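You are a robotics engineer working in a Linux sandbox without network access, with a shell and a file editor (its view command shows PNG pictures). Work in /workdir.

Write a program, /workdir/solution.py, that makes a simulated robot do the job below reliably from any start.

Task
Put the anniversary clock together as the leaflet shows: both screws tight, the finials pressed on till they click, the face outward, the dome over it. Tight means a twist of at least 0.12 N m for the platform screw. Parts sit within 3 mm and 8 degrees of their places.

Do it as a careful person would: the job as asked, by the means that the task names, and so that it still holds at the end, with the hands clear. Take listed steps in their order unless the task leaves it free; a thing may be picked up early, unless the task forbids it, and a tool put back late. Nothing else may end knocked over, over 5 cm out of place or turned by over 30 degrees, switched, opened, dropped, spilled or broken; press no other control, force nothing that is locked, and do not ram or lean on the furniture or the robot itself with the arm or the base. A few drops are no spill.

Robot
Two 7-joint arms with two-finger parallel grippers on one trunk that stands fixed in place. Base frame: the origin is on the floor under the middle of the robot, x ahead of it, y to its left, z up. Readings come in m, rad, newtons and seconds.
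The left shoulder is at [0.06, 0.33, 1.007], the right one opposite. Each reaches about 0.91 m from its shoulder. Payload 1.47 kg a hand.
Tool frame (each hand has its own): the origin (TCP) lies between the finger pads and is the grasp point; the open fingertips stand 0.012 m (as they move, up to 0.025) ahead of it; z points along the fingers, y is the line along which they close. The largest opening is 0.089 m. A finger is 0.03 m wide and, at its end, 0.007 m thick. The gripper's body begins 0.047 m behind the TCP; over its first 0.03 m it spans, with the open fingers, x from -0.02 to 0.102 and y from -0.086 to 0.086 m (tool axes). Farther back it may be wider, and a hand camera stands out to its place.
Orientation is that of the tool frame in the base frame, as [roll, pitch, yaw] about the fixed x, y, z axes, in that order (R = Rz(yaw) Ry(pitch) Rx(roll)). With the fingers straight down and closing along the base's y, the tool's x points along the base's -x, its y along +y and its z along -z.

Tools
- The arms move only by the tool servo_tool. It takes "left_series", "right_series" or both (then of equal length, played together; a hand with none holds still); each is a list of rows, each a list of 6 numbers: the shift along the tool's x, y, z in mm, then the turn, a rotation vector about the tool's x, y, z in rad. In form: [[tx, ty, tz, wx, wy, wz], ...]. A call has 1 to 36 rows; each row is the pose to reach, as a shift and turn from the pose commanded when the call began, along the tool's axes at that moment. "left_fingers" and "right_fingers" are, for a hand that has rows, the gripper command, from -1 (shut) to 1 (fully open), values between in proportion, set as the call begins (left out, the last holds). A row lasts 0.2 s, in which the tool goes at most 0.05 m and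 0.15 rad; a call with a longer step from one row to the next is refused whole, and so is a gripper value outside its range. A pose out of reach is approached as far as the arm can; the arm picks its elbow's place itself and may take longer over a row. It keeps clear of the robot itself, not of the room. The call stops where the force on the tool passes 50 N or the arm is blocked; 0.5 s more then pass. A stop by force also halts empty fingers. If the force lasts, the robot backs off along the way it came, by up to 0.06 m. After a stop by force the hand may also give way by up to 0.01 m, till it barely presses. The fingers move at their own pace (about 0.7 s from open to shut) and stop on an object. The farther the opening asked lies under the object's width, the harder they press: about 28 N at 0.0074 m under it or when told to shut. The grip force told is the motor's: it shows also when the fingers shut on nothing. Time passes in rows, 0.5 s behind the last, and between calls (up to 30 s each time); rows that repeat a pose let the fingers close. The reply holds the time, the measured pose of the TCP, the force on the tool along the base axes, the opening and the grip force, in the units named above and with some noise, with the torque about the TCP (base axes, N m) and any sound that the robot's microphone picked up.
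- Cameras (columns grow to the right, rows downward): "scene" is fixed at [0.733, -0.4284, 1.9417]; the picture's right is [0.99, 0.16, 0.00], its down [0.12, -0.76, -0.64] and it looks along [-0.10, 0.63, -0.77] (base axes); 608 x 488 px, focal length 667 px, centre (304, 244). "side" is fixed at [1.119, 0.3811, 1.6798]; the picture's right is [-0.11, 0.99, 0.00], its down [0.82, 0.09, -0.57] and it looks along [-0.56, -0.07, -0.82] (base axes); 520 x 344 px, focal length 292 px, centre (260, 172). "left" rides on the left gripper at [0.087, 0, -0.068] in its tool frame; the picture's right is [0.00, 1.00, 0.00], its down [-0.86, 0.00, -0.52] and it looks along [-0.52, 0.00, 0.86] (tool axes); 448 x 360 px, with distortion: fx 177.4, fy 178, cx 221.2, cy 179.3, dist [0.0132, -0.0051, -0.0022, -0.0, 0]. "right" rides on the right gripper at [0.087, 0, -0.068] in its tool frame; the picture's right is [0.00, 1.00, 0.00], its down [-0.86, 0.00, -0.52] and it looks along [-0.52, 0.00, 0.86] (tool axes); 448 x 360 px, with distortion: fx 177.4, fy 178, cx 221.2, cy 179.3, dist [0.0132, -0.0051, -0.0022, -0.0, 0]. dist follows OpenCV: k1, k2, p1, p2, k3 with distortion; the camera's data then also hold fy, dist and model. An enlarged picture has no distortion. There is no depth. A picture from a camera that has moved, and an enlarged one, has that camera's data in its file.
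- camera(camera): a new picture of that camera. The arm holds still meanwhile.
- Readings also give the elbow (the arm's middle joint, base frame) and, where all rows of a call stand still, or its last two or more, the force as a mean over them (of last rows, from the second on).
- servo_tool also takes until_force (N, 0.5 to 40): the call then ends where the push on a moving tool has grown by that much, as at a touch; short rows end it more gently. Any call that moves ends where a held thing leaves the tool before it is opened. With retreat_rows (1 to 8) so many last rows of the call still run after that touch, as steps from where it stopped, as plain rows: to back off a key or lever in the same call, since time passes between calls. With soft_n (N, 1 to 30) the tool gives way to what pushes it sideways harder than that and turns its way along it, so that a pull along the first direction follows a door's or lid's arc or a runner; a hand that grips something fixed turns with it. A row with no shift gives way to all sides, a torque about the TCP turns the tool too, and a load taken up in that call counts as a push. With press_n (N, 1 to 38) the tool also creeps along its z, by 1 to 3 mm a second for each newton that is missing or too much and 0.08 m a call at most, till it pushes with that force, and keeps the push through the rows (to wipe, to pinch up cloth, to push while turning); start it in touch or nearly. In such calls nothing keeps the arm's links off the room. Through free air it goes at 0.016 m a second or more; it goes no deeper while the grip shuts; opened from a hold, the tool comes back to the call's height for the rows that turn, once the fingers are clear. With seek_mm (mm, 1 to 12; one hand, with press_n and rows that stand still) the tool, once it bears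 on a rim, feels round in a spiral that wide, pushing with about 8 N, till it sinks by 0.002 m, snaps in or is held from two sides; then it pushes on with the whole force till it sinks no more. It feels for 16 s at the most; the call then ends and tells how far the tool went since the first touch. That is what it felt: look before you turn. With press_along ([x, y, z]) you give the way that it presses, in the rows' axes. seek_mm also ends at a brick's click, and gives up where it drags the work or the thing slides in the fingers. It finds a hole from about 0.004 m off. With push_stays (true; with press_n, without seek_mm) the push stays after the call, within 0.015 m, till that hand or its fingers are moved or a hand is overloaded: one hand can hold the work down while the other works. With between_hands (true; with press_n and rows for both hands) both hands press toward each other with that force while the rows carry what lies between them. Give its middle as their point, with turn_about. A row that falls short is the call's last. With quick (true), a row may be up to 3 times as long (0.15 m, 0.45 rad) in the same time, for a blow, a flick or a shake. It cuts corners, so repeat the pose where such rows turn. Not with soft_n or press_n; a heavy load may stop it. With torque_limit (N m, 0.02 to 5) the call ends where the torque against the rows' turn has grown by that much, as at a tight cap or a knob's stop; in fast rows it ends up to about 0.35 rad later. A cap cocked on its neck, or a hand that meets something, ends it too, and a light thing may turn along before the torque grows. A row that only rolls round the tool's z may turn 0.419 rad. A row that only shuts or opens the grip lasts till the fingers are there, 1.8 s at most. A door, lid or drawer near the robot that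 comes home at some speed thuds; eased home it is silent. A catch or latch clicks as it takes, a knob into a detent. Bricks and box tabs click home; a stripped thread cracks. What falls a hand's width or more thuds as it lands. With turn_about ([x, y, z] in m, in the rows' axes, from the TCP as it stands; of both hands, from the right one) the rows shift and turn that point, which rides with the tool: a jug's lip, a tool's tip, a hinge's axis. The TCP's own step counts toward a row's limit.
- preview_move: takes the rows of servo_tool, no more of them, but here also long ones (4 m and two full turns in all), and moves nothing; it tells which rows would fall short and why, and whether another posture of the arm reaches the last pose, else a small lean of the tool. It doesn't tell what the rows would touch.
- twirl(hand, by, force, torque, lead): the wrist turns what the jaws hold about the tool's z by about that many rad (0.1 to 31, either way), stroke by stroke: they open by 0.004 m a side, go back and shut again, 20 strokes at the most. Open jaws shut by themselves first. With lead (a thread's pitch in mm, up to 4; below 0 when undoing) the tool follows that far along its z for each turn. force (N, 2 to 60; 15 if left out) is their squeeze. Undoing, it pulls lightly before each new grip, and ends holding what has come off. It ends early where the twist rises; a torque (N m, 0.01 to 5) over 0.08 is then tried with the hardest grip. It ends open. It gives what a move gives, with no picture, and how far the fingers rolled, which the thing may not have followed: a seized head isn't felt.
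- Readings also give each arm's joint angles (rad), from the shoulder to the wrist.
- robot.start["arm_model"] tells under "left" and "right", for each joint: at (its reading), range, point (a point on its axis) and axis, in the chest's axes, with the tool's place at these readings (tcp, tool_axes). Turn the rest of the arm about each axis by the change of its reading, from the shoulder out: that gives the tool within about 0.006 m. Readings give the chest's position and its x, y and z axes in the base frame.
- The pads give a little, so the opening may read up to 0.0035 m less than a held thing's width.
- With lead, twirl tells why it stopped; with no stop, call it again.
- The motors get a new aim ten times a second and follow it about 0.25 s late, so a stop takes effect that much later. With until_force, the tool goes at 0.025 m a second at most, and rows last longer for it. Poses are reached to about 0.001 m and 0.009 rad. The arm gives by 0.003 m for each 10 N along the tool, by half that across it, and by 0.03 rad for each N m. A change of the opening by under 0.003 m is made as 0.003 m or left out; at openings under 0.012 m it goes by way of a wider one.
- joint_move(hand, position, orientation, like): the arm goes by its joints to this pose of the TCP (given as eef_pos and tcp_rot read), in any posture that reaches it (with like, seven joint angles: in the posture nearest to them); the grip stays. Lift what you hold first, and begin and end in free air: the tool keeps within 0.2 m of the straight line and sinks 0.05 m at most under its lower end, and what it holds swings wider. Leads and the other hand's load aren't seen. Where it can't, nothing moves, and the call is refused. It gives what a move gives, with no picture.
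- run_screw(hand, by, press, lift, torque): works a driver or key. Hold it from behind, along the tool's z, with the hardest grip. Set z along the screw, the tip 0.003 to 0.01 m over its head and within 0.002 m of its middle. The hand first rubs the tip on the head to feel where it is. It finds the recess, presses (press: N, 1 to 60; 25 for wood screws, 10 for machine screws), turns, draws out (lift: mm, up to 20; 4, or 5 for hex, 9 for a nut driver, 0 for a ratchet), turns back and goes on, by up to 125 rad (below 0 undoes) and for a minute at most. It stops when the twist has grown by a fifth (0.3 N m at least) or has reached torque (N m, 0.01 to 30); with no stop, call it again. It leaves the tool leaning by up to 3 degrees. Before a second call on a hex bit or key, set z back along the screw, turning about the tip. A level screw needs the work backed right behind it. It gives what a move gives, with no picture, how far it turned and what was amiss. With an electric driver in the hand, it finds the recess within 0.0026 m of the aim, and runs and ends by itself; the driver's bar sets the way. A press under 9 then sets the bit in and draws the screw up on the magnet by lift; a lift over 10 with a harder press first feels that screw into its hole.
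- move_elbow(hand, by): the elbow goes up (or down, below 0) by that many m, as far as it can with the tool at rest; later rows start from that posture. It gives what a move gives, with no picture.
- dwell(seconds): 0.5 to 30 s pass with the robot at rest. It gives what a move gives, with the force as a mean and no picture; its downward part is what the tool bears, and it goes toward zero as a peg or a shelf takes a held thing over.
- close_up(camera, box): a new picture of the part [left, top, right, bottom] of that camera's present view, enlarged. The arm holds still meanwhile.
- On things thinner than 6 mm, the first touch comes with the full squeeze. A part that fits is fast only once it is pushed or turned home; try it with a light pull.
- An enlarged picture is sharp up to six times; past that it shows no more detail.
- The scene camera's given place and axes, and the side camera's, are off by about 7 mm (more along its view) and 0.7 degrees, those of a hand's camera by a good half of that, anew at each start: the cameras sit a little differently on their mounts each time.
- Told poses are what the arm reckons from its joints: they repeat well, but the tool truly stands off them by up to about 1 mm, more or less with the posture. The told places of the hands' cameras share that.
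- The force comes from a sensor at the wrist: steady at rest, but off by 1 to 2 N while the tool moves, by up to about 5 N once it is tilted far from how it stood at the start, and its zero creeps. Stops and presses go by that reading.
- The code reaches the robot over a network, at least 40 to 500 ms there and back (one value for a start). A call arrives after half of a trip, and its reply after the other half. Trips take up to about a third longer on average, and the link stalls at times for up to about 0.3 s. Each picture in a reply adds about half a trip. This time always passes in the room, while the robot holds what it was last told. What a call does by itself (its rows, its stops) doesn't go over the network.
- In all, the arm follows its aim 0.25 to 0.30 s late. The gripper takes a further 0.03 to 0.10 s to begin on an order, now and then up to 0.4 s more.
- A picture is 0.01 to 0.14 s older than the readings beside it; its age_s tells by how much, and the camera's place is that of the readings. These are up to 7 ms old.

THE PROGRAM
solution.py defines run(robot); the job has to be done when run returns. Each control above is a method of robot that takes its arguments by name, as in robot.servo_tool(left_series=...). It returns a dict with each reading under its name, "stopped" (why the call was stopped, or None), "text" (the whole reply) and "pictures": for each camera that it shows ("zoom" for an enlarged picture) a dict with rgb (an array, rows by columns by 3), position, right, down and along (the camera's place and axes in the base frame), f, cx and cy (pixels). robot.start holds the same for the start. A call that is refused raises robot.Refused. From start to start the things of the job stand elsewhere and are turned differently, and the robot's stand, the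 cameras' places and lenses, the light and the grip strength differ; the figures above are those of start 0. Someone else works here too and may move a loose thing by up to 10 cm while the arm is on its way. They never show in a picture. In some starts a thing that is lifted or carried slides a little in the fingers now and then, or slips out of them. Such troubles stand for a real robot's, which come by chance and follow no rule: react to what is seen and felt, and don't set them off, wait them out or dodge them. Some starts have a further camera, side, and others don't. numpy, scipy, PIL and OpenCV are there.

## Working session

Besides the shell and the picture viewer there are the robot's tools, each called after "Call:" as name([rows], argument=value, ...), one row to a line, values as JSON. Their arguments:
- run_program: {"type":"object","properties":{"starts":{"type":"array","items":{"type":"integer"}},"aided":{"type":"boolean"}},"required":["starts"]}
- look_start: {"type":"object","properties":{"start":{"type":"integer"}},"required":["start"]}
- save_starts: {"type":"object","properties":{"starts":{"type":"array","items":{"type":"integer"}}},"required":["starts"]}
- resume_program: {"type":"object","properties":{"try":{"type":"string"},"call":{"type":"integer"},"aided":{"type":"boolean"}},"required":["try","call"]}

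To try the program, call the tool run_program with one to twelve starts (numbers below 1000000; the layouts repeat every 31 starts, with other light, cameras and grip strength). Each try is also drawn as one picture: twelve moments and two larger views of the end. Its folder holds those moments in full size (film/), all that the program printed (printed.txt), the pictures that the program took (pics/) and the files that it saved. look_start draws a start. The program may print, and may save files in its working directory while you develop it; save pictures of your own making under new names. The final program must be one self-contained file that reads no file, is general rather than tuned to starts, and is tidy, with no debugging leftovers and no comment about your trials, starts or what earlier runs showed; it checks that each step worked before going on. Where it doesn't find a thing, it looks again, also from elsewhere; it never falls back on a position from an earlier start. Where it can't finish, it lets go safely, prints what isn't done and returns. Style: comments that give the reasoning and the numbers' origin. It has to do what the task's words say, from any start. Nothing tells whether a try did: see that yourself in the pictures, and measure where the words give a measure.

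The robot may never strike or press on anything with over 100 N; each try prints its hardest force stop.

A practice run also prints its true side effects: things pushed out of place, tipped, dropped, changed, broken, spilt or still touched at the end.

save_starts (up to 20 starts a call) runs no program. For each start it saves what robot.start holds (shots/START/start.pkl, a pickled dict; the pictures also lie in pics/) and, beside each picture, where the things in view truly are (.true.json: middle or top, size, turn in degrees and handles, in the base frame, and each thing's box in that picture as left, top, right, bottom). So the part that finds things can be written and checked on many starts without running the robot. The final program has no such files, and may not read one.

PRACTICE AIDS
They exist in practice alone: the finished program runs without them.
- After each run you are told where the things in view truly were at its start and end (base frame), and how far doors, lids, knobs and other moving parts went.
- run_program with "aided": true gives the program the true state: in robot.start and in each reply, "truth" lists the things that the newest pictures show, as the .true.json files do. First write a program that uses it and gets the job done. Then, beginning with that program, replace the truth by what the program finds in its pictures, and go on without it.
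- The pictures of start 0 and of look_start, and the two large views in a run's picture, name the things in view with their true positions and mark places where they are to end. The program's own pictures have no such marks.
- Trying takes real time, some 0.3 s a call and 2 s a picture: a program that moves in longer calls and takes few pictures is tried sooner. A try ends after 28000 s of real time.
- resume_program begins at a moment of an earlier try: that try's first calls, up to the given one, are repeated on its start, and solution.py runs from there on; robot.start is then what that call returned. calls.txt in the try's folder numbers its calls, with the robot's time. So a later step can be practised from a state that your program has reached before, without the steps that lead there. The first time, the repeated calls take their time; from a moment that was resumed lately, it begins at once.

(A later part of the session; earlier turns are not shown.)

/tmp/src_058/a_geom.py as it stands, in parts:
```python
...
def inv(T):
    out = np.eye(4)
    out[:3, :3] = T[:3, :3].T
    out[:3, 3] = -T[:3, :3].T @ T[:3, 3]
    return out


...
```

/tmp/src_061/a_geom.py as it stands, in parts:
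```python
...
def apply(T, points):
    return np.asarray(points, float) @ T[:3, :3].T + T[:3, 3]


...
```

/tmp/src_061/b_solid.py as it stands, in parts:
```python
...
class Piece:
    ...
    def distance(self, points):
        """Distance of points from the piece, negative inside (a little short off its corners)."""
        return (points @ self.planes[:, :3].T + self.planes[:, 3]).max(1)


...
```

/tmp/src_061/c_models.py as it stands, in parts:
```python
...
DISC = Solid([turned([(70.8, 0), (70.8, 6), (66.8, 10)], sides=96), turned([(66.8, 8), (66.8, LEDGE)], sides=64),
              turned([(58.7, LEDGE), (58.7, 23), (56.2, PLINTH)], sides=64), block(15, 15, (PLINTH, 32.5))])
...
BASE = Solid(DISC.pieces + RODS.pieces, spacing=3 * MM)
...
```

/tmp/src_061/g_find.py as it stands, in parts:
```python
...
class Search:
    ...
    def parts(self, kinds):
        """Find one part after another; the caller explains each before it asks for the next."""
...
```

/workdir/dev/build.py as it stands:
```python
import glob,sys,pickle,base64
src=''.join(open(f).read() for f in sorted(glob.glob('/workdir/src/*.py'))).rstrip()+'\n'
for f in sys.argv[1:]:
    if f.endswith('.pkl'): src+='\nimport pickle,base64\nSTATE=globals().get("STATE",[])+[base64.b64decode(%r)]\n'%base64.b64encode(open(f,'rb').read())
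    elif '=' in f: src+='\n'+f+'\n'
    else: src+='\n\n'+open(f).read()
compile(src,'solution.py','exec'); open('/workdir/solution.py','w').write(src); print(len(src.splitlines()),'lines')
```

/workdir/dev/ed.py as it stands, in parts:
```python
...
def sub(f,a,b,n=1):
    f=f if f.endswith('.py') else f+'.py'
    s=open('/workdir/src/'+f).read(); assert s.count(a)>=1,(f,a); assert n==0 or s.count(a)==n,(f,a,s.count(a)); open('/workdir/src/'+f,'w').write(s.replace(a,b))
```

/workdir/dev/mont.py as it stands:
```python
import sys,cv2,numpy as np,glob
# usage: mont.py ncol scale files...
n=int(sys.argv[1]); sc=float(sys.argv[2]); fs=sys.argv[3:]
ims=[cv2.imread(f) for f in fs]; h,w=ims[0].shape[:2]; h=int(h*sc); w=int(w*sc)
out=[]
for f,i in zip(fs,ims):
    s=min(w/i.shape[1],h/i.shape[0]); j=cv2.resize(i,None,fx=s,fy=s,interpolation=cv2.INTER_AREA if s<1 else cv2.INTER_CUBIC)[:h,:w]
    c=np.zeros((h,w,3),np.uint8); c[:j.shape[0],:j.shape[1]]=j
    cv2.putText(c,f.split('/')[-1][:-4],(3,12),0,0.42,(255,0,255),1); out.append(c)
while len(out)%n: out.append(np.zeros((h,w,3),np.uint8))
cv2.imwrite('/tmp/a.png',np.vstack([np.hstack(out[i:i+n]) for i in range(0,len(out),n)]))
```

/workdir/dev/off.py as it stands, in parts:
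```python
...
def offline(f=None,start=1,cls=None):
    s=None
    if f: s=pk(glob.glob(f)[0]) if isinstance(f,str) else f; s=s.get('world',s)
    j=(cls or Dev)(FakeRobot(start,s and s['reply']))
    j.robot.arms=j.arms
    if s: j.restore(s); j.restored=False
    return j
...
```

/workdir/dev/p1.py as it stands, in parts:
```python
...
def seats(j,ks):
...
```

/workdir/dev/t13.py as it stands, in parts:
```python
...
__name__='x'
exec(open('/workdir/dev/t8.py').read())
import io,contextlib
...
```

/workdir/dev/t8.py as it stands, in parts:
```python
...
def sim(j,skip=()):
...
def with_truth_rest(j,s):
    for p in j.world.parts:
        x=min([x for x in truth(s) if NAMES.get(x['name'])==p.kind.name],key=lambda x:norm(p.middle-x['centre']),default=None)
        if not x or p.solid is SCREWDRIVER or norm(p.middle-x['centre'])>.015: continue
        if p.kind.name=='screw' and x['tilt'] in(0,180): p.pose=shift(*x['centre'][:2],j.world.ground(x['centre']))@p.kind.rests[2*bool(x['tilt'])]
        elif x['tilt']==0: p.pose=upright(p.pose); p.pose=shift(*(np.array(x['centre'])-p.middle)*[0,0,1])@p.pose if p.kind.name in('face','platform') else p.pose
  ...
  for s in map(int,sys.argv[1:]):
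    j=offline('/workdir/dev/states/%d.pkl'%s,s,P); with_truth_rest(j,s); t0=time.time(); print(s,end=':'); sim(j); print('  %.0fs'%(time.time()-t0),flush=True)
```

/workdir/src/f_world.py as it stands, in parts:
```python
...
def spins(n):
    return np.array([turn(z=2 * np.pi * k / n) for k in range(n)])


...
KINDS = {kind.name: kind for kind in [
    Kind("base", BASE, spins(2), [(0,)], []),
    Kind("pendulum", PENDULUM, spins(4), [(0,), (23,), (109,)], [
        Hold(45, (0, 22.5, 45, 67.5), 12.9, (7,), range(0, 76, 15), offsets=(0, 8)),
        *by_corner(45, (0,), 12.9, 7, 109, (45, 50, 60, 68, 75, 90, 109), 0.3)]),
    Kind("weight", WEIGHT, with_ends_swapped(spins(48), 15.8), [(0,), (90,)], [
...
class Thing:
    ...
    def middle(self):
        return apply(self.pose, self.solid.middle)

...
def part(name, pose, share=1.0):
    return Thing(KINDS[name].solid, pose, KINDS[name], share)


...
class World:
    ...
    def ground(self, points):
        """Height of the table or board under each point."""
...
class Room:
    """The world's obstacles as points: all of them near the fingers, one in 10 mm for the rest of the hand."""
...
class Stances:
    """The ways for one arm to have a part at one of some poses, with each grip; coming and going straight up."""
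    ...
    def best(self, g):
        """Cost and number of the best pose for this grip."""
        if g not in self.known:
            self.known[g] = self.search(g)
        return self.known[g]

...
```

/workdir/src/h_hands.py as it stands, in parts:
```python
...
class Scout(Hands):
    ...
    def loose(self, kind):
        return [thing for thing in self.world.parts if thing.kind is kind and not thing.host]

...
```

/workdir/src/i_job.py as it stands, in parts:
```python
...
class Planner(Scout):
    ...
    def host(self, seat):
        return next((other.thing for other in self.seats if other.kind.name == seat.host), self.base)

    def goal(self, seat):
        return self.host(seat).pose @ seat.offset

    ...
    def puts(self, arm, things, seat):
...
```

View /tmp/a.png

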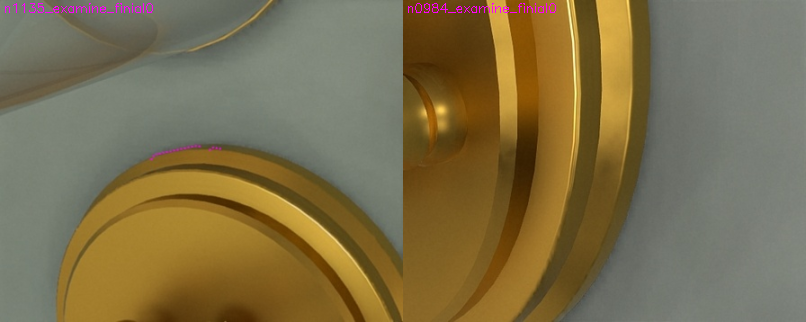

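```bash
cd /workdir; sed -n '/    def survey/,$p' src/h_hands.py; grep -n "sunk" src/*.py | cut -c1-170
```

```text
    def survey(self, afresh=False):
        """Find anew where everything is; only what is already fitted on the base is kept."""
        world = self.world
        world.doubt()
        views = self.overview(afresh)
        self.measure_boards(views)
        self.take_stock(views)
        if len(world.parts) < sum(kind.count for kind in KINDS.values()) or not world.scenery:
            self.take_stock(views + self.overview(True))
        if not (world.scenery and self.loose(KINDS["base"]) and any(thing.solid is DOME for thing in world.parts)):
            raise Trouble("the base, the dome or the leaflet is nowhere to be seen")
        world.unseen = 0.0
        if self.base:
            self.follow_base(self.sight_base(self.base)[0], MM)
        else:
            self.adopt_base(self.loose(KINDS["base"])[0])

    def take_stock(self, views):
        world = self.world
        coarse = Search(world, views, world.centre[:3, 3], 0.7, 4 * MM)
        world.top = coarse.table_top()
        coarse.keep_to(world.top)
        for board in world.boards:
            coarse.explain(board)
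        world.scenery = list(filter(None, [coarse.leaflet()])) or world.scenery
        screws, world.parts = self.loose(KINDS["screw"]), [thing for thing in world.parts if thing.host]
        search = Search(world, views, world.centre[:3, 3], 0.6, 1.5 * MM)
        search.keep_to(world.top, *world.scenery)
        for thing in world.boards + world.scenery:
            search.explain(thing, 2 * MM if thing in world.boards else 8 * MM)

        base = next(search.parts([KINDS["base"]]), None)
        if self.base:
            if base:    # its turn doesn't show from afar
                self.follow_base(shift(*(base.pose - self.base.pose)[:3, 3]) @ self.base.pose, 3 * MM)
            base = self.base
        world.parts += [base] if base else []
        for thing in world.parts:
            search.explain(thing)
        for spin in ROUND[:12] if base and not self.base else ():    # so far, its rods may stand anywhere round it
            search.explain(Thing(RODS, base.pose @ spin))
        self.enter(search, [search.dome()])
        self.find_small_parts(search, screws)
        self.note("survey", views)

    def enter(self, search, finds):
        for thing in filter(None, finds):
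            self.world.parts.append(thing)
            search.explain(thing)

    def missing(self):
        return [kind for name, kind in KINDS.items()
                if name not in ("base", "dome") and sum(thing.kind is kind for thing in self.world.parts) < kind.count]

    def find_small_parts(self, search, screws):
        parts, untouched = self.world.parts, [weights.copy() for weights in search.open]
        self.enter(search, search.parts(self.missing()))
        # A screw that has been left alone is easily overlooked from afar, so it stays believed in for a while.
        for screw in screws:
            screw.share -= 0.1
            if self.credit(screw) > 0.35 and all(norm(screw.middle - other.middle) > 0.015 for other in self.loose(screw.kind)):
                parts.append(screw)
        # Of finds beyond the kit's count the least clear go, and those that failed a close look.
        extras = [thing for kind in KINDS.values() for thing in
                  sorted((thing for thing in parts if thing.kind is kind), key=self.credit, reverse=True)[kind.count:]]
        parts[:] = [thing for thing in parts if thing not in extras]
        # Most are glints or shadows, but a part of brass may have been taken for another.
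        search.open = untouched
        for thing in parts if self.missing() else ():
            search.explain(thing)
        self.enter(search, (search.identify(thing.middle, self.missing()) for thing in extras if thing.solid is not SCREW))

    def credit(self, thing):
        too_far = norm((thing.middle - self.nearer_arm(thing.middle).shoulder)[:2]) > 0.9
        return thing.share + 9 * bool(thing.host) - 0.3 * (too_far + sum(norm(thing.middle - place) < 0.01 for place in self.blanks))

    def loose(self, kind):
        return [thing for thing in self.world.parts if thing.kind is kind and not thing.host]

    def examine(self, arm, thing):
        """Settle a part's pose from two sides, and from a third if those leave doubt."""
        views = []
        for enough in (None, 0.62, 0.4):
            views.append(self.look(arm, thing.middle, thing.solid.radius, views,
                                   facing=thing.pose[:3, 1] if thing.solid is FACE else UP))
            if enough:
                pose, share = self.likeliest_pose(thing, views)
                self.note("examine", thing, pose, views, share)
                if share > enough or share > 0.4 and thing.solid.radius > 0.02:
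                    thing.pose = pose
                    return views
        self.blanks.append(thing.middle)
        thing.share = 0.0
        raise Trouble(f"the {thing.kind.name} is not where it was")

    def spots_near(self, thing, views):
        """Where these close views show something unexplained; a fit by edges only finds what is within a few mm."""
        search = Search(self.world, views, thing.middle, 0.03, 0.6 * MM)
        for other in self.world.things:
            if other is not thing and norm(other.middle - thing.middle) < other.solid.radius + 0.07:
                search.explain(other, MM)
        return search.sites()

    def likeliest_pose(self, thing, views):
        """Try the other ways of lying too, which look alike from afar."""
        def merit(fitted):
            # Hidden within a holder, a part would need hardly an edge to fit. And a screw's plain underside is little
            # more than the flange's rim, which fits an upright screw as well.
            plain = thing.solid is SCREW and fitted[0][2, 2] < -0.9
            steepness = 200 if thing.solid.radius < 0.015 else 100
            return fitted[1] - steepness * max(self.world.sunk(thing, fitted[0]) - 1.5 * MM, 0) - 0.1 * plain

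        kind, turns = thing.kind, spins(2) if thing.solid is FACE else spins(1)
        pose, _ = max((self.refit(thing, views, reach=4 * MM, pose=raised(thing.pose @ spin, lift))
                       for lift in (0, 0.006, -0.006) for spin in turns), key=merit)
        middle = pose @ shift(*thing.solid.middle)
        rivals = [pose, thing.pose]
        if kind.name in ("weight", "screw"):
            rivals += [shift(*middle[:3, 3] - apply(T, thing.solid.middle)) @ T for T in rough_poses(kind, 3)]
            places = [thing.middle, middle[:3, 3], *self.spots_near(thing, views)[:2]]
            if len(views) > 2:    # two views left doubt, so search more widely
                places += [thing.middle + 3.5 * MM * level(way) for way in np.arange(6) * np.pi / 3]
            for _ in range(2):    # even in a wrong rest, the best fit comes nearer to the right place
                fits = [self.refit(thing, views, self.resting_belief(T), 3 * MM, shift(*place[:2], self.world.ground(place)) @ T)
                        for T in rough_poses(kind, 3) for place in places]
                rivals += [T for T, _ in fits]
                places = [apply(max(fits, key=merit)[0], thing.solid.middle)]
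        elif kind.name == "movement":
            rivals.append(middle @ turn(z=np.pi) @ shift(*-thing.solid.middle))
        elif kind.name == "platform":    # its faces differ only by the pins, which can't fail to show if they are on top
            down, up = sorted((pose, pose @ shift(z=PLATFORM_THICK * MM) @ turn(x=np.pi)), key=lambda T: T[2, 2])
            pins = fit(PLATE_PINS, up, views, belief([5e-4] * 3 + [0.01] * 3), [(PLATE, up)], 1.5 * MM)[1]
            self.note("pins", pins)
            rivals = [up if pins > 0.35 else down]
        pose, share = max((self.refit(thing, views, self.resting_belief(T), 1.5 * MM, T) for T in rivals), key=merit)
        # A part that stands nearly upright stands quite upright, unless that fits clearly worse.
        if abs(pose[2, 2]) > 0.99:
            about = shift(*apply(pose, thing.solid.middle))
            level_pose = about @ swing(np.sign(pose[2, 2]) * pose[:3, 2], UP) @ inv(about) @ pose
            level_pose, level_share = self.refit(thing, views, FLAT, MM, level_pose)
            if level_share > share - 0.04:
                pose, share = level_pose, level_share
        return pose, merit((pose, share))


src/d_vision.py:53:        # A countersunk mouth lies a little inside its piece, and still shows.
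src/f_world.py:241:    def sunk(self, thing, pose):
src/h_hands.py:584:            return fitted[1] - steepness * max(self.world.sunk(thing, fitted[0]) - 1.5 * MM, 0) - 0.1 * plain
```

```bash
cd /workdir; sed -n '/^class Search/,$p' src/g_find.py
```

```text
class Search:
    """Views laid onto one chart of the table, in which parts are told by their silhouettes.

    What stands out from the ground is its redness, (r - g) / (r + g). Counted from the green table's,
    it is -0.02 on the boards, 0.035 on steel and paper and over 0.07 on brass and wood.
    """

    def __init__(self, world, views, centre, half, step):
        self.world, self.chart = world, Chart([*centre[:2], world.table + 4 * MM], half, step)
        self.views, self.red, self.open = views, [], []
        for view in views:
            # The hand fills the picture from 9 degrees under the camera's axis down.
            shown = view.rgb.any(2) & (np.arange(view.size[1])[:, None] < view.centre[1] + 0.16 * view.f)
            steep = lengths(self.chart.places - view.pose[:3, 3]) < 1.7 * (view.pose[2, 3] - self.chart.z)
            red = self.chart.lay(view, view.tones[..., 2]) - view.eye.table_red
            # The table's own tint drifts by up to 0.02 with the angle of view.
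            cells = cv2.resize(red, None, fx=step / 0.009, fy=step / 0.009, interpolation=cv2.INTER_AREA)
            self.red.append(red - cv2.resize(np.clip(ndimage.percentile_filter(cells, 30, 9), -0.003, 0.02), red.shape))
            self.open.append(np.float32((self.chart.lay(view, np.float32(shown)) > 0.99) & steep))

    def keep_to(self, top, leaflet=None):
        """Heed only what lies within this outline of the table's top, and not under the leaflet's easel."""
        mask = np.zeros_like(self.open[0])
        paint(mask, (top - self.chart.corner) / self.chart.step, 1)
        if leaflet:
            mask = np.float32(~grown(mask == 0, 0.008 / self.chart.step))    # the outline may take in a strip of floor
            easel = apply(leaflet.pose, [(s * x, y, 0) for s in SIDES for x, y in ((0.21, 0), (0.28, 0.03), (0.4, 0.4))])
            paint(mask, (easel[:, :2] - self.chart.corner) / self.chart.step, 0)
        self.open = [weights * mask for weights in self.open]

    def explain(self, thing, margin=2 * MM):
        """From now on, pass over the pixels that a known thing accounts for."""
        for view, red, weights in zip(self.views, self.red, self.open):
            for glass in thing.solid.clear:    # it tints what lies behind it, and its glints pass for steel
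                behind = np.zeros_like(red)
                paint(behind, self.chart.cast(view, apply(thing.pose, glass.points)), 1)
                red += 0.011 * behind
                weights *= 1 - 0.6 * behind
            left = np.ones_like(weights)
            for piece in thing.solid.pieces:
                paint(left, self.chart.cast(view, apply(thing.pose, piece.points)), {BLUE: 1, WOOD: 2}.get(piece.stuff, 0),
                      0 if piece.stuff == BLUE else margin / self.chart.step)
            # A part may have dropped onto a holder. Brass is 0.4 yellower than the ground, and wood only 0.17.
            if (left == 2).any():
                yellow = view.tones[..., 0]
                left[left == 2] = self.chart.lay(view, yellow)[left == 2] > np.median(yellow[::8, ::8]) + 0.3
            weights *= left

    def clues(self, k, steel, window=np.s_[:]):
        """+1 where view k shows that stuff, -1 where it shows bare ground, 0 where it can't tell."""
        scale = ([0.008, 0.028, 0.06, 0.09], [-1, 1, 1, -0.5]) if steel else ([0.008, 0.03, 0.07], [-1, 0.7, 1])
        return np.float32(np.interp(self.red[k][window], *scale) * self.open[k][window])

    def mean_red(self):
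        return np.float32(sum(np.clip(red, -0.03, 0.06) * weights for red, weights in zip(self.red, self.open))
                          / np.maximum(sum(self.open), 1))

    # ------------------------------------------------------------ the large things

    def table_top(self):
        """Round the largest patch that is neither reddish, as floor and walls are, nor dark in any view."""
        other = sum(self.open) == 0
        for view, red, weights in zip(self.views, self.red, self.open):
            light = self.chart.lay(view, view.smooth[..., 1])
            other |= (weights > 0) & ((red > 0.015) | (light < 0.55 * np.median(light[weights > 0])))
        bare = np.uint8(~grown(cv2.medianBlur(np.uint8(other), 3), 0.01 / self.chart.step))
        # The boards stand on it, and their wooden edges must not cut it in two.
        boards = np.vstack([apply(board.pose, board.solid.points) for board in self.world.boards])
        paint(bare, (boards[:, :2] - self.chart.corner) / self.chart.step, 1, 0.022 / self.chart.step)
        labels, _ = ndimage.label(bare)
        largest = grown(labels == np.bincount(labels[labels > 0]).argmax(), 0.008 / self.chart.step)
        return self.chart.place(cv2.convexHull(cv2.findNonZero(np.uint8(largest)))[:, 0])[:, :2]

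    def leaflet(self):
        """By its lower edge: paper behind it, and bare table before it and beyond its ends; unless its last place fits better."""
        def shape(x, y):
            sheet = (np.abs(x) < 0.21) & (y > 0) & (y < 0.025)
            return sheet, (np.abs(x) < 0.25) & (np.abs(y) < 0.025) & ~sheet

        facing = azimuth(self.world.centre[:3, 0])
        score, pose = match_kernel(self.mean_red(), self.chart, 0.26, shape, facing + np.radians(np.arange(-30, 31, 1.5)))
        guesses = [known.pose for known in self.world.scenery] + [raised(pose, -4 * MM)] * bool(score > 0.02)
        fits = [fit(LEAFLET, T, self.views, belief([0.02, 0.01, 0.002, 0.03, 0.002, 0.05]), (), 0.015, spacing=10) for T in guesses]
        pose, share = max(fits, key=lambda fitted: fitted[1], default=(None, 0))
        return share > 0.4 and Thing(LEAFLET, pose)

    def dome(self):
        """By the brass ring at its foot; the glass hardly shows."""
        def shape(x, y):
            off = np.abs(np.hypot(x, y) - 0.063)
            return off < 0.002, (off > 0.005) & (off < 0.009)

        score, pose = match_kernel(self.mean_red(), self.chart, 0.075, shape, [0])
        pose[2, 3] = self.world.ground(apply(pose, DOME.points)).max()
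        pose, share = fit(DOME, pose, self.views_of(pose[:3, 3], 0.06), reach=0.01, rounds=6)
        return score > 0.008 and share > 0.3 and part("dome", pose)

    # ------------------------------------------------------------ the parts

    def agreement(self, places):
        """From -1 to 1: how much the views agree that something not yet explained is at these places."""
        total, count = 0, 0
        for view, red, weights in zip(self.views, self.red, self.open):
            at = np.float32(self.chart.cast(view, places.reshape(-1, 3)).reshape(*places.shape[:-1], 2))
            red, weights = (cv2.remap(image, at, None, cv2.INTER_LINEAR) for image in (red, weights))
            total, count = total + np.clip((red - 0.018) / 0.01, -1, 1) * weights, count + weights
        return np.float32(total / np.maximum(count, 1.4))

    def stands_alone(self, point):
        """Up to 2: how clearly something shows within 2 mm of a point, and nothing 10 mm from it."""
        within, without = self.agreement(point + np.multiply.outer([0.002, 0.01], ROUND[:, :3, 0])).mean(1)
        return within - without

    def sites(self):
        """Where the views agree on something low over the ground, the bulkiest first."""
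        step, sites = self.chart.step, []
        for height in (4 * MM, 22 * MM):
            places = self.chart.places.copy()
            places[..., 2] = self.world.ground(places) + height
            filled = np.float32(cv2.GaussianBlur(self.agreement(places), (0, 0), 1.5 * MM / step) > 0.35)
            bulk = cv2.GaussianBlur(filled, (0, 0), 6 * MM / step) * filled
            peaks, found = (bulk == ndimage.maximum_filter(bulk, int(0.014 / step))) & (bulk > 0.04), []
            for place in places[peaks][np.argsort(-bulk[peaks])]:
                found += [place] * all(norm(place - other) > 0.008 for other in found)
            sites += found
        return sites

    def views_of(self, point, radius):
        """The nearest three views in which something round a point is still open to question."""
        window = self.chart.about(point, radius)
        views = [view for view, weights in zip(self.views, self.open) if weights[window].mean() > 0.15]
        return sorted(views, key=lambda view: norm(view.pose[:3, 3] - point))[:3]

    def match(self, solid, poses, reach):
        """The best of these poses, each shifted by up to reach: by what area the views favour it, and the pose."""
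        chart, r, best = self.chart, int(reach / self.chart.step), (0.0, None)
        middle = apply(poses[0], solid.middle)
        shown = [self.views.index(view) for view in self.views_of(middle, solid.radius)]
        window = chart.about(middle, 2.5 * solid.radius + reach + 0.01)
        corner = np.array([window[1].start, window[0].start])
        clues = {k: self.clues(k, solid is SCREW, window) for k in shown}
        pieces = [piece for piece in solid.pieces if piece.stuff != HOLE]
        points, cuts = np.vstack([piece.points for piece in pieces]), np.cumsum([len(piece.points) for piece in pieces])
        for T in poses:
            gain = np.zeros((2 * r + 1,) * 2)
            for k in shown:
                pixels = chart.cast(self.views[k], apply(T, points)) - corner
                low, high = np.floor(pixels.min(0)).astype(int), np.ceil(pixels.max(0)).astype(int) + 1
                if (low >= r).all() and (high + r <= clues[k].shape[::-1]).all():
                    mask = np.zeros((high - low)[::-1], np.float32)
                    for ring in np.split(pixels - low, cuts[:-1]):
                        paint(mask, ring, 1)
                    gain += cv2.matchTemplate(clues[k][low[1] - r:high[1] + r, low[0] - r:high[0] + r], mask, cv2.TM_CCORR)
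            gain *= chart.step ** 2 / max(len(shown), 1)
            if gain.max() > best[0]:
                row, column = np.unravel_index(gain.argmax(), gain.shape)
                best = gain.max(), shift((column - r) * chart.step, (row - r) * chart.step) @ T
        return best

    def identify(self, site, kinds):
        """The part that accounts best for what shows at a site, if its edges bear it out."""
        foot, rivals = shift(*site[:2], self.world.ground(site)), []
        for kind in kinds:
            solid = kind.solid
            _, T = self.match(solid, [foot @ pose for pose in rough_poses(kind)], 0.6 * solid.radius + 4 * MM)
            if T is not None:
                about = shift(*apply(T, solid.middle))
                floors = self.world.floors(about[:3, 3]) | self.world.floors(site)
                rivals.append((*self.match(solid, [raised(about @ turn(z=a) @ inv(about) @ T, floor - foot[2, 3])
                                                   for a in (0, -0.09, 0.09) for floor in floors], 7 * MM), kind))
        best = 0.0, None
        for gain, T, kind in sorted(rivals, key=lambda rival: -rival[0]):
            if gain > max(best[0], 15 * MM ** 2):
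                middle, small = apply(T, kind.solid.middle), kind.solid.radius < 0.02
                prior = belief([0.004, 0.004, 0.0006] + [0.03 if small else 0.3] * 2 + [0.3], inv(T) @ shift(*middle))
                T, share = fit(kind.solid, T, self.views_of(middle, kind.solid.radius), prior,
                               self.world.near(middle, kind.solid.radius + 0.06), 5 * MM, spacing=3)
                if share > 0.35 and gain * share ** 2 > best[0]:
                    best = gain * share ** 2, part(kind.name, T, share)
        # From afar, steel has hardly an edge on the grey table; but it shows as a lone spot.
        thing, screw, spot = best[1], KINDS["screw"], 0.3 * self.stands_alone(site)
        if not thing and screw in kinds and spot > 0.42:
            thing = part("screw", foot @ screw.rests[0], spot)
        if thing and thing.kind is screw:
            thing.share = max(thing.share, spot)
        return thing

    def parts(self, kinds):
        """Find one part after another; the caller explains each before it asks for the next."""
        for site in self.sites():
            for _ in range(3):
                near = site + Chart([0, 0, 0], 2 * MM, MM).places
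                thing = self.agreement(near).mean() > 0.3 and self.identify(site, kinds)
                if not thing:
                    break
                yield thing
```

```bash
cd /workdir; export OMP_NUM_THREADS=1 OPENBLAS_NUM_THREADS=1; grep -n "^BASE" -B3 -A6 src/c_models.py | cut -c1-170; grep -n "def distance" -A6 src/b_solid.py; sed -n '/    def sight_base/,/    def survey/p' src/h_hands.py
```

```text
11-              turned([(58.7, LEDGE), (58.7, 23), (56.2, PLINTH)], sides=64), block(15, 15, (PLINTH, 32.5))])
12-RODS = Solid([piece for s in SIDES for piece in (
13-    turned([(4, PLINTH), (4, ROD_TOP)], STEEL, (s * ROD, 0)), mouth((s * ROD, 0), ROD_TOP, 2.65))])
14:BASE = Solid(DISC.pieces + RODS.pieces, spacing=3 * MM)
15-
16-ROD_END = Solid([turned([(4, SHANK - 0.2), (4, SHANK - 0.1)], STEEL), mouth((0, 0), SHANK - 0.1, 2.65)])
17-
18-PENDULUM = Solid([
19-    block(4.9, 4.9, (0, 7.3)), *[block(27.2, 2.75, (7.3, ARM_TOP), yaw=s * np.pi / 4) for s in SIDES],
20-    turned([(2.95, ARM_TOP), (2.95, 34)]), turned([(2.95, 34), (6.45, 37), (6.45, 52.8), (1.5, 58)]),
31:    def distance(self, points):
32-        """Distance of points from the piece, negative inside (a little short off its corners)."""
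33-        return (points @ self.planes[:, :3].T + self.planes[:, 3]).max(1)
34-
35-
36-def turned(profile, stuff=BRASS, at=(0, 0), sides=24):
37-    """A convex turned piece from (radius, height) pairs."""
    def sight_base(self, base):
        """The base's pose by three close views. Only its rods and what is on them tell its turn, so every turn is tried."""
        arm, views = self.nearer_arm(base.middle), []
        for _ in range(3):
            views.append(self.look(arm, base.middle, 0.075, views))
        load = [(thing.solid, inv(base.pose) @ thing.pose) for thing in self.world.parts if thing.host]
        upper = Solid([Piece(apply(T, piece.points) / MM, piece.stuff)
                       for solid, T in [(RODS, np.eye(4))] + load for piece in solid.pieces])
        near = self.world.near(base.middle, 0.15, [thing for thing in self.world.parts if thing.host or thing is base])
        pose, share = fit(DISC, upright(base.pose), views, belief([0.005] * 3 + [1e-3] * 3), near, 4 * MM)
        if share < 0.4:
            raise Trouble("the base is not where it was")
        pose, share = max((fit(upper, pose @ turn(z=yaw), views, belief([2e-4] * 3 + [1e-3, 1e-3, 0.1]), [(DISC, pose)], rounds=3)
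                           for yaw in np.radians(np.arange(-90, 90, 6))), key=lambda fitted: fitted[1])
        self.note("base turn", Thing(upper, pose), pose, views, share, to_row(inv(base.pose) @ pose) * 1000)
        if share < 0.3:
            raise Trouble("the base's rods are not to be seen")
        return pose, views

    def adopt_base(self, base):
        """The close views of the base also settle the table's height and the rest of the camera's offset."""
        pose, views = self.sight_base(base)
        boards, prior, others = self.sightings[-2:], belief([0.005, 0.005, 0.005, 1e-3, 1e-3, 0.1]), []
        with contextlib.suppress(Trouble):
            for _ in range(3):
                others.append(self.look(self.other(self.nearer_arm(base.middle)), base.middle, 0.075, others))
        # Each arm has its own errors, so each gets its own pose of the base.
        self.sightings += [Sighting(BASE, pose, prior, seen) for seen in (others, views)]
        calibrate(self.sightings, 3 * MM)
        calibrate(self.sightings, 2 * MM)
        self.note("bases", (self.sightings[-1].pose - self.sightings[-2].pose)[:3, 3] * 1000, len(others), [to_row(arm.eye.offset) * 1000 for arm in self.arms])
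        base.pose = self.sightings[-1].pose
        self.set_table(base.pose[2, 3], boards)
        self.base, self.sightings = base, []

    def follow_base(self, pose, noise):
        """Believe a new pose of the base only if it differs by more than the noise of the views that gave it."""
        ends = [(s * ROD * MM, 0, 0) for s in SIDES]
        if lengths((apply(pose, ends) - apply(self.base.pose, ends))[:, :2]).max() > noise:
            self.world.shift_with_load(self.base, raised(pose, self.base.pose[2, 3] - pose[2, 3]))

    def survey(self, afresh=False):
```

```bash
cd /workdir; for r in runs/05[789]_start* runs/06*_start*; do n=$(grep -c "slipped" $r/log.txt); m=$(grep "TROUBLE" $r/log.txt | grep -c "nowhere"); [ $n -gt 0 -o $m -gt 0 ] && echo "$r: $(grep 'TROUBLE' $r/log.txt | grep -o 'the [a-z]* \(has \)\?slipped\|nowhere' | sed 's/the //; s/ has//; s/ slipped//' | tr '\n' ' ')"; done; ls runs/061_start37 | grep -v "^n\|^s[0-9]"
```

```text
runs/057_start1: pillar pillar 
runs/057_start12: platform 
runs/057_start2: pendulum pendulum 
runs/057_start3: weight 
runs/058_start1: weight finial 
runs/058_start2: dome 
runs/058_start3: pendulum weight nowhere 
runs/058_start5: finial 
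runs/059_start36: weight nowhere nowhere 
runs/059_start9: weight 
runs/060_start13: weight weight pillar 
runs/060_start14: finial 
runs/060_start15: screwdriver 
runs/060_start18: weight 
runs/060_start19: nowhere nowhere nowhere 
runs/060_start36: screw 
runs/061_start13: weight screw finial 
runs/061_start32: pillar 
runs/061_start37: dome nowhere nowhere nowhere nowhere nowhere nowhere nowhere nowhere 
runs/061_start50: weight movement 
calls.txt
film
film.png
log.txt
pics
printed.txt
q.pkl
solution.py
```

```bash
cd /workdir; ls runs/060_start19/film | tail -4 | tr '\n' ' '; cat runs/060_start19/printed.txt | cut -c1-140 | tail -12; cat runs/058_start3/printed.txt | cut -c1-140 | tail -8; ls runs/060_start19/*baseturn*.jpg | tail -3; python dev/mont.py 3 0.9 $(ls runs/060_start19/*baseturn*.jpg | tail -3)
```

```text
08_1602s.png 09_1980s.png 10_2562s.png 11_2783s.png While trying to fit the pendulum (1 to go): the pendulum is not where it was.
While trying to fit the finial (2 to go): the finial has not stayed in its place.
While trying to fit the finial (2 to go): the finial is not where it was.
While trying to fit the finial (1 to go): the part is nowhere to be seen.
While trying to fit the finial (1 to go): the part is nowhere to be seen.
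While trying to fit the finial (1 to go): the finial is not where it was.
While trying to fit the finial (1 to go): the part is nowhere to be seen.
Not done: fit the finial (1 to go); fit the face (1 to go); fit the dome (1 to go).
calls 1905 t 2783 real 3628
While trying to fit the weight (2 to go): the weight slipped out of the left hand.
While trying to fit the screw (1 to go): no hand can take the screw as it lay.
While trying to fit the screw (1 to go): the part is nowhere to be seen.
While trying to fit the screw (1 to go): the screw is not where it was.
While trying to fit the screw (1 to go): no hand can take the screw as it lay.
While trying to fit the screw (1 to go): no hand can take the screw as it lay.
Not done: fit the screw (1 to go); tighten the screws; fit the movement (1 to go); fit the finial (2 to go); fit the face (1 to go); fit the
calls 1300 t 1838 real 2480
runs/060_start19/n1890_baseturn_bit0.jpg
runs/060_start19/n1890_baseturn_bit1.jpg
runs/060_start19/n1890_baseturn_bit2.jpg
```

View /tmp/a.png

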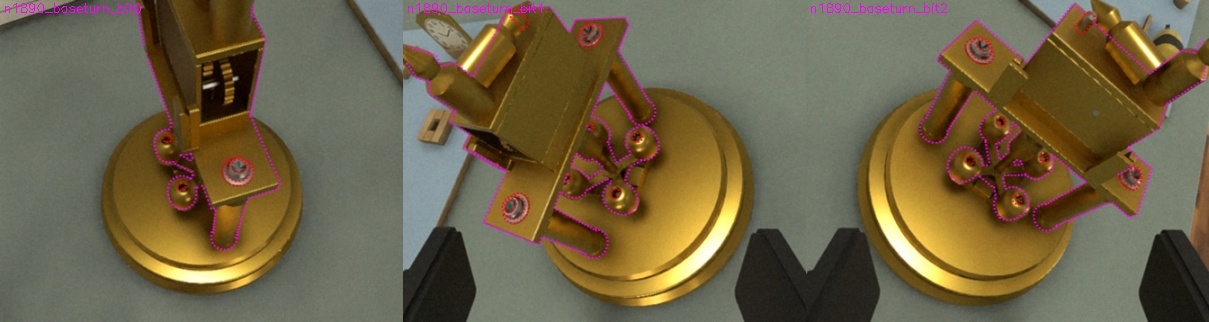

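```bash
cd /workdir; export OMP_NUM_THREADS=1 OPENBLAS_NUM_THREADS=1; sed -n 8,11p src/c_models.py; cat > /tmp/e5.py <<'EOF'
exec(open('/workdir/dev/ed.py').read())
sub('f_world','''    def sunk(self, thing, pose):
        """How deep a part at this pose would stick in the ground, or a small one in a holder."""
        points = apply(pose, thing.solid.points)
        depth = (self.ground(points + 0.004 * spins(4)[:, None, :3, 0]).min(0) - points[:, 2]).max()
''','''    def in_base(self, points):
        """How deep points lie in the base's foot, whose shining steps can pass for the edges of a part."""
        return max((-DISC.pieces[0].distance(apply(inv(t.pose), points)).min() for t in self.parts if t.solid is BASE), default=-1)

    def sunk(self, thing, pose):
        """How deep a part at this pose would stick in the ground or the base, or a small one in a holder."""
        points = apply(pose, thing.solid.points)
        depth = max((self.ground(points + 0.004 * spins(4)[:, None, :3, 0]).min(0) - points[:, 2]).max(), self.in_base(points))
''')
sub('g_find','''                if share > 0.35 and gain * share ** 2 > best[0]:''','''                if share > 0.35 and gain * share ** 2 > best[0] and self.world.in_base(apply(T, [kind.solid.middle])) < 0:''')
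EOF
python /tmp/e5.py; python - <<'EOF'
__name__='x'
exec(open('/workdir/dev/off.py').read())
for f,lay in (('runs/061_start41/n1135_examine_finial0.pkl',10),('runs/061_start37/n0984_examine_finial0.pkl',6)):
    j=offline(f,lay); th=min(j.loose(KINDS['finial']),key=lambda t:t.middle[2]); print(j.world.in_base(apply(th.pose,[th.solid.middle])),j.world.sunk(th,th.pose))
EOF
(timeout 570 python dev/t8.py 0 2 5 9 > /tmp/o1 2>&1 & timeout 570 python dev/t8.py 1 6 13 16 >/tmp/o2 2>&1; wait); cut -c1-420 /tmp/o1 /tmp/o2
```

```text
BOARD_THICK = 8 * MM

DISC = Solid([turned([(70.8, 0), (70.8, 6), (66.8, 10)], sides=96), turned([(66.8, 8), (66.8, LEDGE)], sides=64),
              turned([(58.7, LEDGE), (58.7, 23), (56.2, PLINTH)], sides=64), block(15, 15, (PLINTH, 32.5))])
0.0037694866123266016 0.004757354377773804
0.00271708679295779 0.004732561898665416
0: platfo l5.8(t8>0 h0 [394. 879.]) meet [620. 280. 880.] [-0.4  0.8  0.5] 0.3 FLIP screw l5.0(t180>0 h0 [622. 405.]) scre l3.0 drv l3.0 finial l6.3(t89>90 h0 [671. 304.])  67s
2: meet [740.  40. 880.] [-0.4 -0.8  0.4] -0.1 FLIP screw r4.6(t180>0 h0 [573. -18.]) meet [ 680. -120.  880.] [-0.   0.7  0.7] -0.8 drv l2.9 meet [ 680. -120.  880.] [-0.   0.7  0.7] -0.8 finial r6.4(t91>90 h0 [612.  13.])  75s
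5: noway12 plat l3.6 screw l6.2(t0>0 h0 [679. 225.]) screw r3.3(t0>0 h0 [564. -37.]) dome l3.2(t0>0 h0 [610. 607.]) meet [ 680. -120.  880.] [-0.   0.7  0.7] -0.8 drv l3.7 meet [ 680. -120.  880.] [-0.   0.7  0.7] -0.8 finial r7.3(t90>90 h0 [564. -43.])  133s
9: weight l5.8(t89>90 h0 [588. -36.]) weig r3.7 platfo l8.9(t0>0 h0 [765. 171.]) meet [680. 200. 940.] [-0.4  0.8  0.5] 0.7 noway12 FLIP screw l4.7(t180>0 h0 [677. 209.]) meet [ 680. -120.  940.] [-0.   0.7  0.7] -0.5 drv l3.6 meet [ 680. -120.  940.] [-0.   0.7  0.7] -0.5 finial r6.2(t91>90 h0 [552. -35.]) dome r2.0(t0>0 h0 [ 654. -429.]) finial r6.1(t91>90 h0 [591. -24.])  142s
1: platfo l9.5(t13>0 h0 [604. 181.]) dome l3.0(t0>0 h0 [643. 601.]) meet [ 680. -120.  880.] [-0.   0.7  0.7] -0.8 drv l2.8 meet [ 680. -120.  880.] [-0.   0.7  0.7] -0.8 finial r8.2(t90>90 h0 [ 642. -128.]) finial r9.1(t91>90 h0 [570. 173.]) face l9.5(t0>0 h1 [697. 178.])ROUGH  188s
6: scre l3.5 screw r4.1(t0>0 h0 [566. -41.]) dome r3.1(t0>0 h0 [ 614. -449.]) meet [ 680. -120.  880.] [-0.   0.7  0.7] -0.8 drv l3.5 meet [ 680. -120.  880.] [-0.   0.7  0.7] -0.8 finial r7.8(t91>90 h0 [583. -39.])  98s
13: platfo l8.5(t0>0 h0 [609. 523.]) screw l10.5(t44>44 h1 [546. 354.])ROUGH screwd l1.7(t82>83 h0 [633. 610.]) scre l3.8 drv l2.6 fini l4.1 dome l1.1(t0>0 h0 [364. 917.]) finial l12.2(t91>90 h0 [715. 292.]) fini l3.1 screwd l1.3(t83>82 h-1 [633. 200.])  128s
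16: screw l8.2(t46>0 h0 [636. 360.]) screw r3.6(t0>0 h0 [567. -40.]) dome l3.1(t0>0 h0 [624. 602.]) meet [ 680. -120.  880.] [-0.   0.7  0.7] -0.8 drv l3.9 meet [ 680. -120.  880.] [-0.   0.7  0.7] -0.8 finial r6.9(t90>90 h0 [563. -46.])  98s
```

```bash
cd /workdir; export OMP_NUM_THREADS=1 OPENBLAS_NUM_THREADS=1; grep -n "def load" -A6 dev/tools.py | head -12; cat > /tmp/c6.py <<'EOF'
__name__='x'
exec(open('/workdir/dev/t8.py').read())
mode=sys.argv[1]
if 'c' in mode: Stances.catches=lambda *a:False
if 'f' in mode:
    fg=Room.forearm_gap; Room.forearm_gap=lambda s,a,T:fg(s,a,T)+.03
for s in (1,):
    j=offline('/workdir/dev/states/%d.pkl'%s,s,P); with_truth_rest(j,s)
    for q in j.seats[:13]:
        L=j.loose(q.kind); th=L[0] if L else part(q.kind.name,np.eye(4))
        if not L: j.world.parts.append(th)
        if q.kind.name=='movement':
            S=j.puts(j.arms[0],[th],q); k=np.isfinite(S.rough).any(0).argmax(); th.pose=S.poses[k]
        else: th.pose=j.goal(q)
        th.host=j.host(q); q.thing=th; q.snug=True; q.tight=True
    j.seats=j.seats[:14]; print(mode,[(t.kind.name,(t.middle*1000).round()) for t in j.world.parts if not t.host],end=''); sim(j); print(j.last.cost)
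EOF
(python /tmp/c6.py - > /tmp/o1 2>&1; python /tmp/c6.py cf >> /tmp/o1 2>&1) & (python /tmp/c6.py c > /tmp/o2 2>&1;  python /tmp/c6.py f >> /tmp/o2 2>&1); wait; cut -c1-420 /tmp/o1 /tmp/o2
```

```text
2:def load(names=None):
3-    for f in sorted(glob.glob('/workdir/src/*.py')):
4-        if names is None or os.path.basename(f)[0] in names: exec(compile(open(f).read(),f,'exec'),globals())
5-def overlay(view,items,sc=1,others=()):
6-    im=cv2.resize(view.rgb[:,:,::-1].copy(),None,fx=sc,fy=sc,interpolation=cv2.INTER_CUBIC)
7-    for solid,T in items:
8-        pl,n,wi,wo=outline(view,solid,T,others,3)
--
67:def loadview(f,eye=None):
68-    d=pk(f); e=eye or Eye(); 
69-    if eye is None: e.offset=d['off']
70-    T=d['told']; return View(dict(rgb=d['rgb'],f=d['f'],cx=d['c'][0],cy=d['c'][1],position=T[:3,3],along=T[:3,2],right=T[:3,0]),e)
- [('base', array([605.,  30., 788.])), ('dome', array([ 721., -163.,  845.])), ('screwdriver', array([ 590., -161.,  761.])), ('face', array([767., 315., 776.]))] face l9.5(t0>0 h1 [697. 178.])ROUGH0.7088909598391768
cf [('base', array([605.,  30., 788.])), ('dome', array([ 721., -163.,  845.])), ('screwdriver', array([ 590., -161.,  761.])), ('face', array([767., 315., 776.]))] face l9.5(t0>0 h1 [697. 178.])ROUGH0.7088909598391768
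c [('base', array([605.,  30., 788.])), ('dome', array([ 721., -163.,  845.])), ('screwdriver', array([ 590., -161.,  761.])), ('face', array([767., 315., 776.]))] face l9.5(t0>0 h1 [697. 178.])ROUGH0.7088909598391768
f [('base', array([605.,  30., 788.])), ('dome', array([ 721., -163.,  845.])), ('screwdriver', array([ 590., -161.,  761.])), ('face', array([767., 315., 776.]))] face l9.5(t0>0 h1 [697. 178.])ROUGH0.7088909598391768
```

```bash
cd /workdir; python dev/build.py dev/dbg.py KEEP=1 MAXT=12; rm -rf /tmp/src_062; cp -r src /tmp/src_062; df -h /workdir | tail -1
```

```text
3191 lines
/dev/vda        252G   18G   64G  22% /
```

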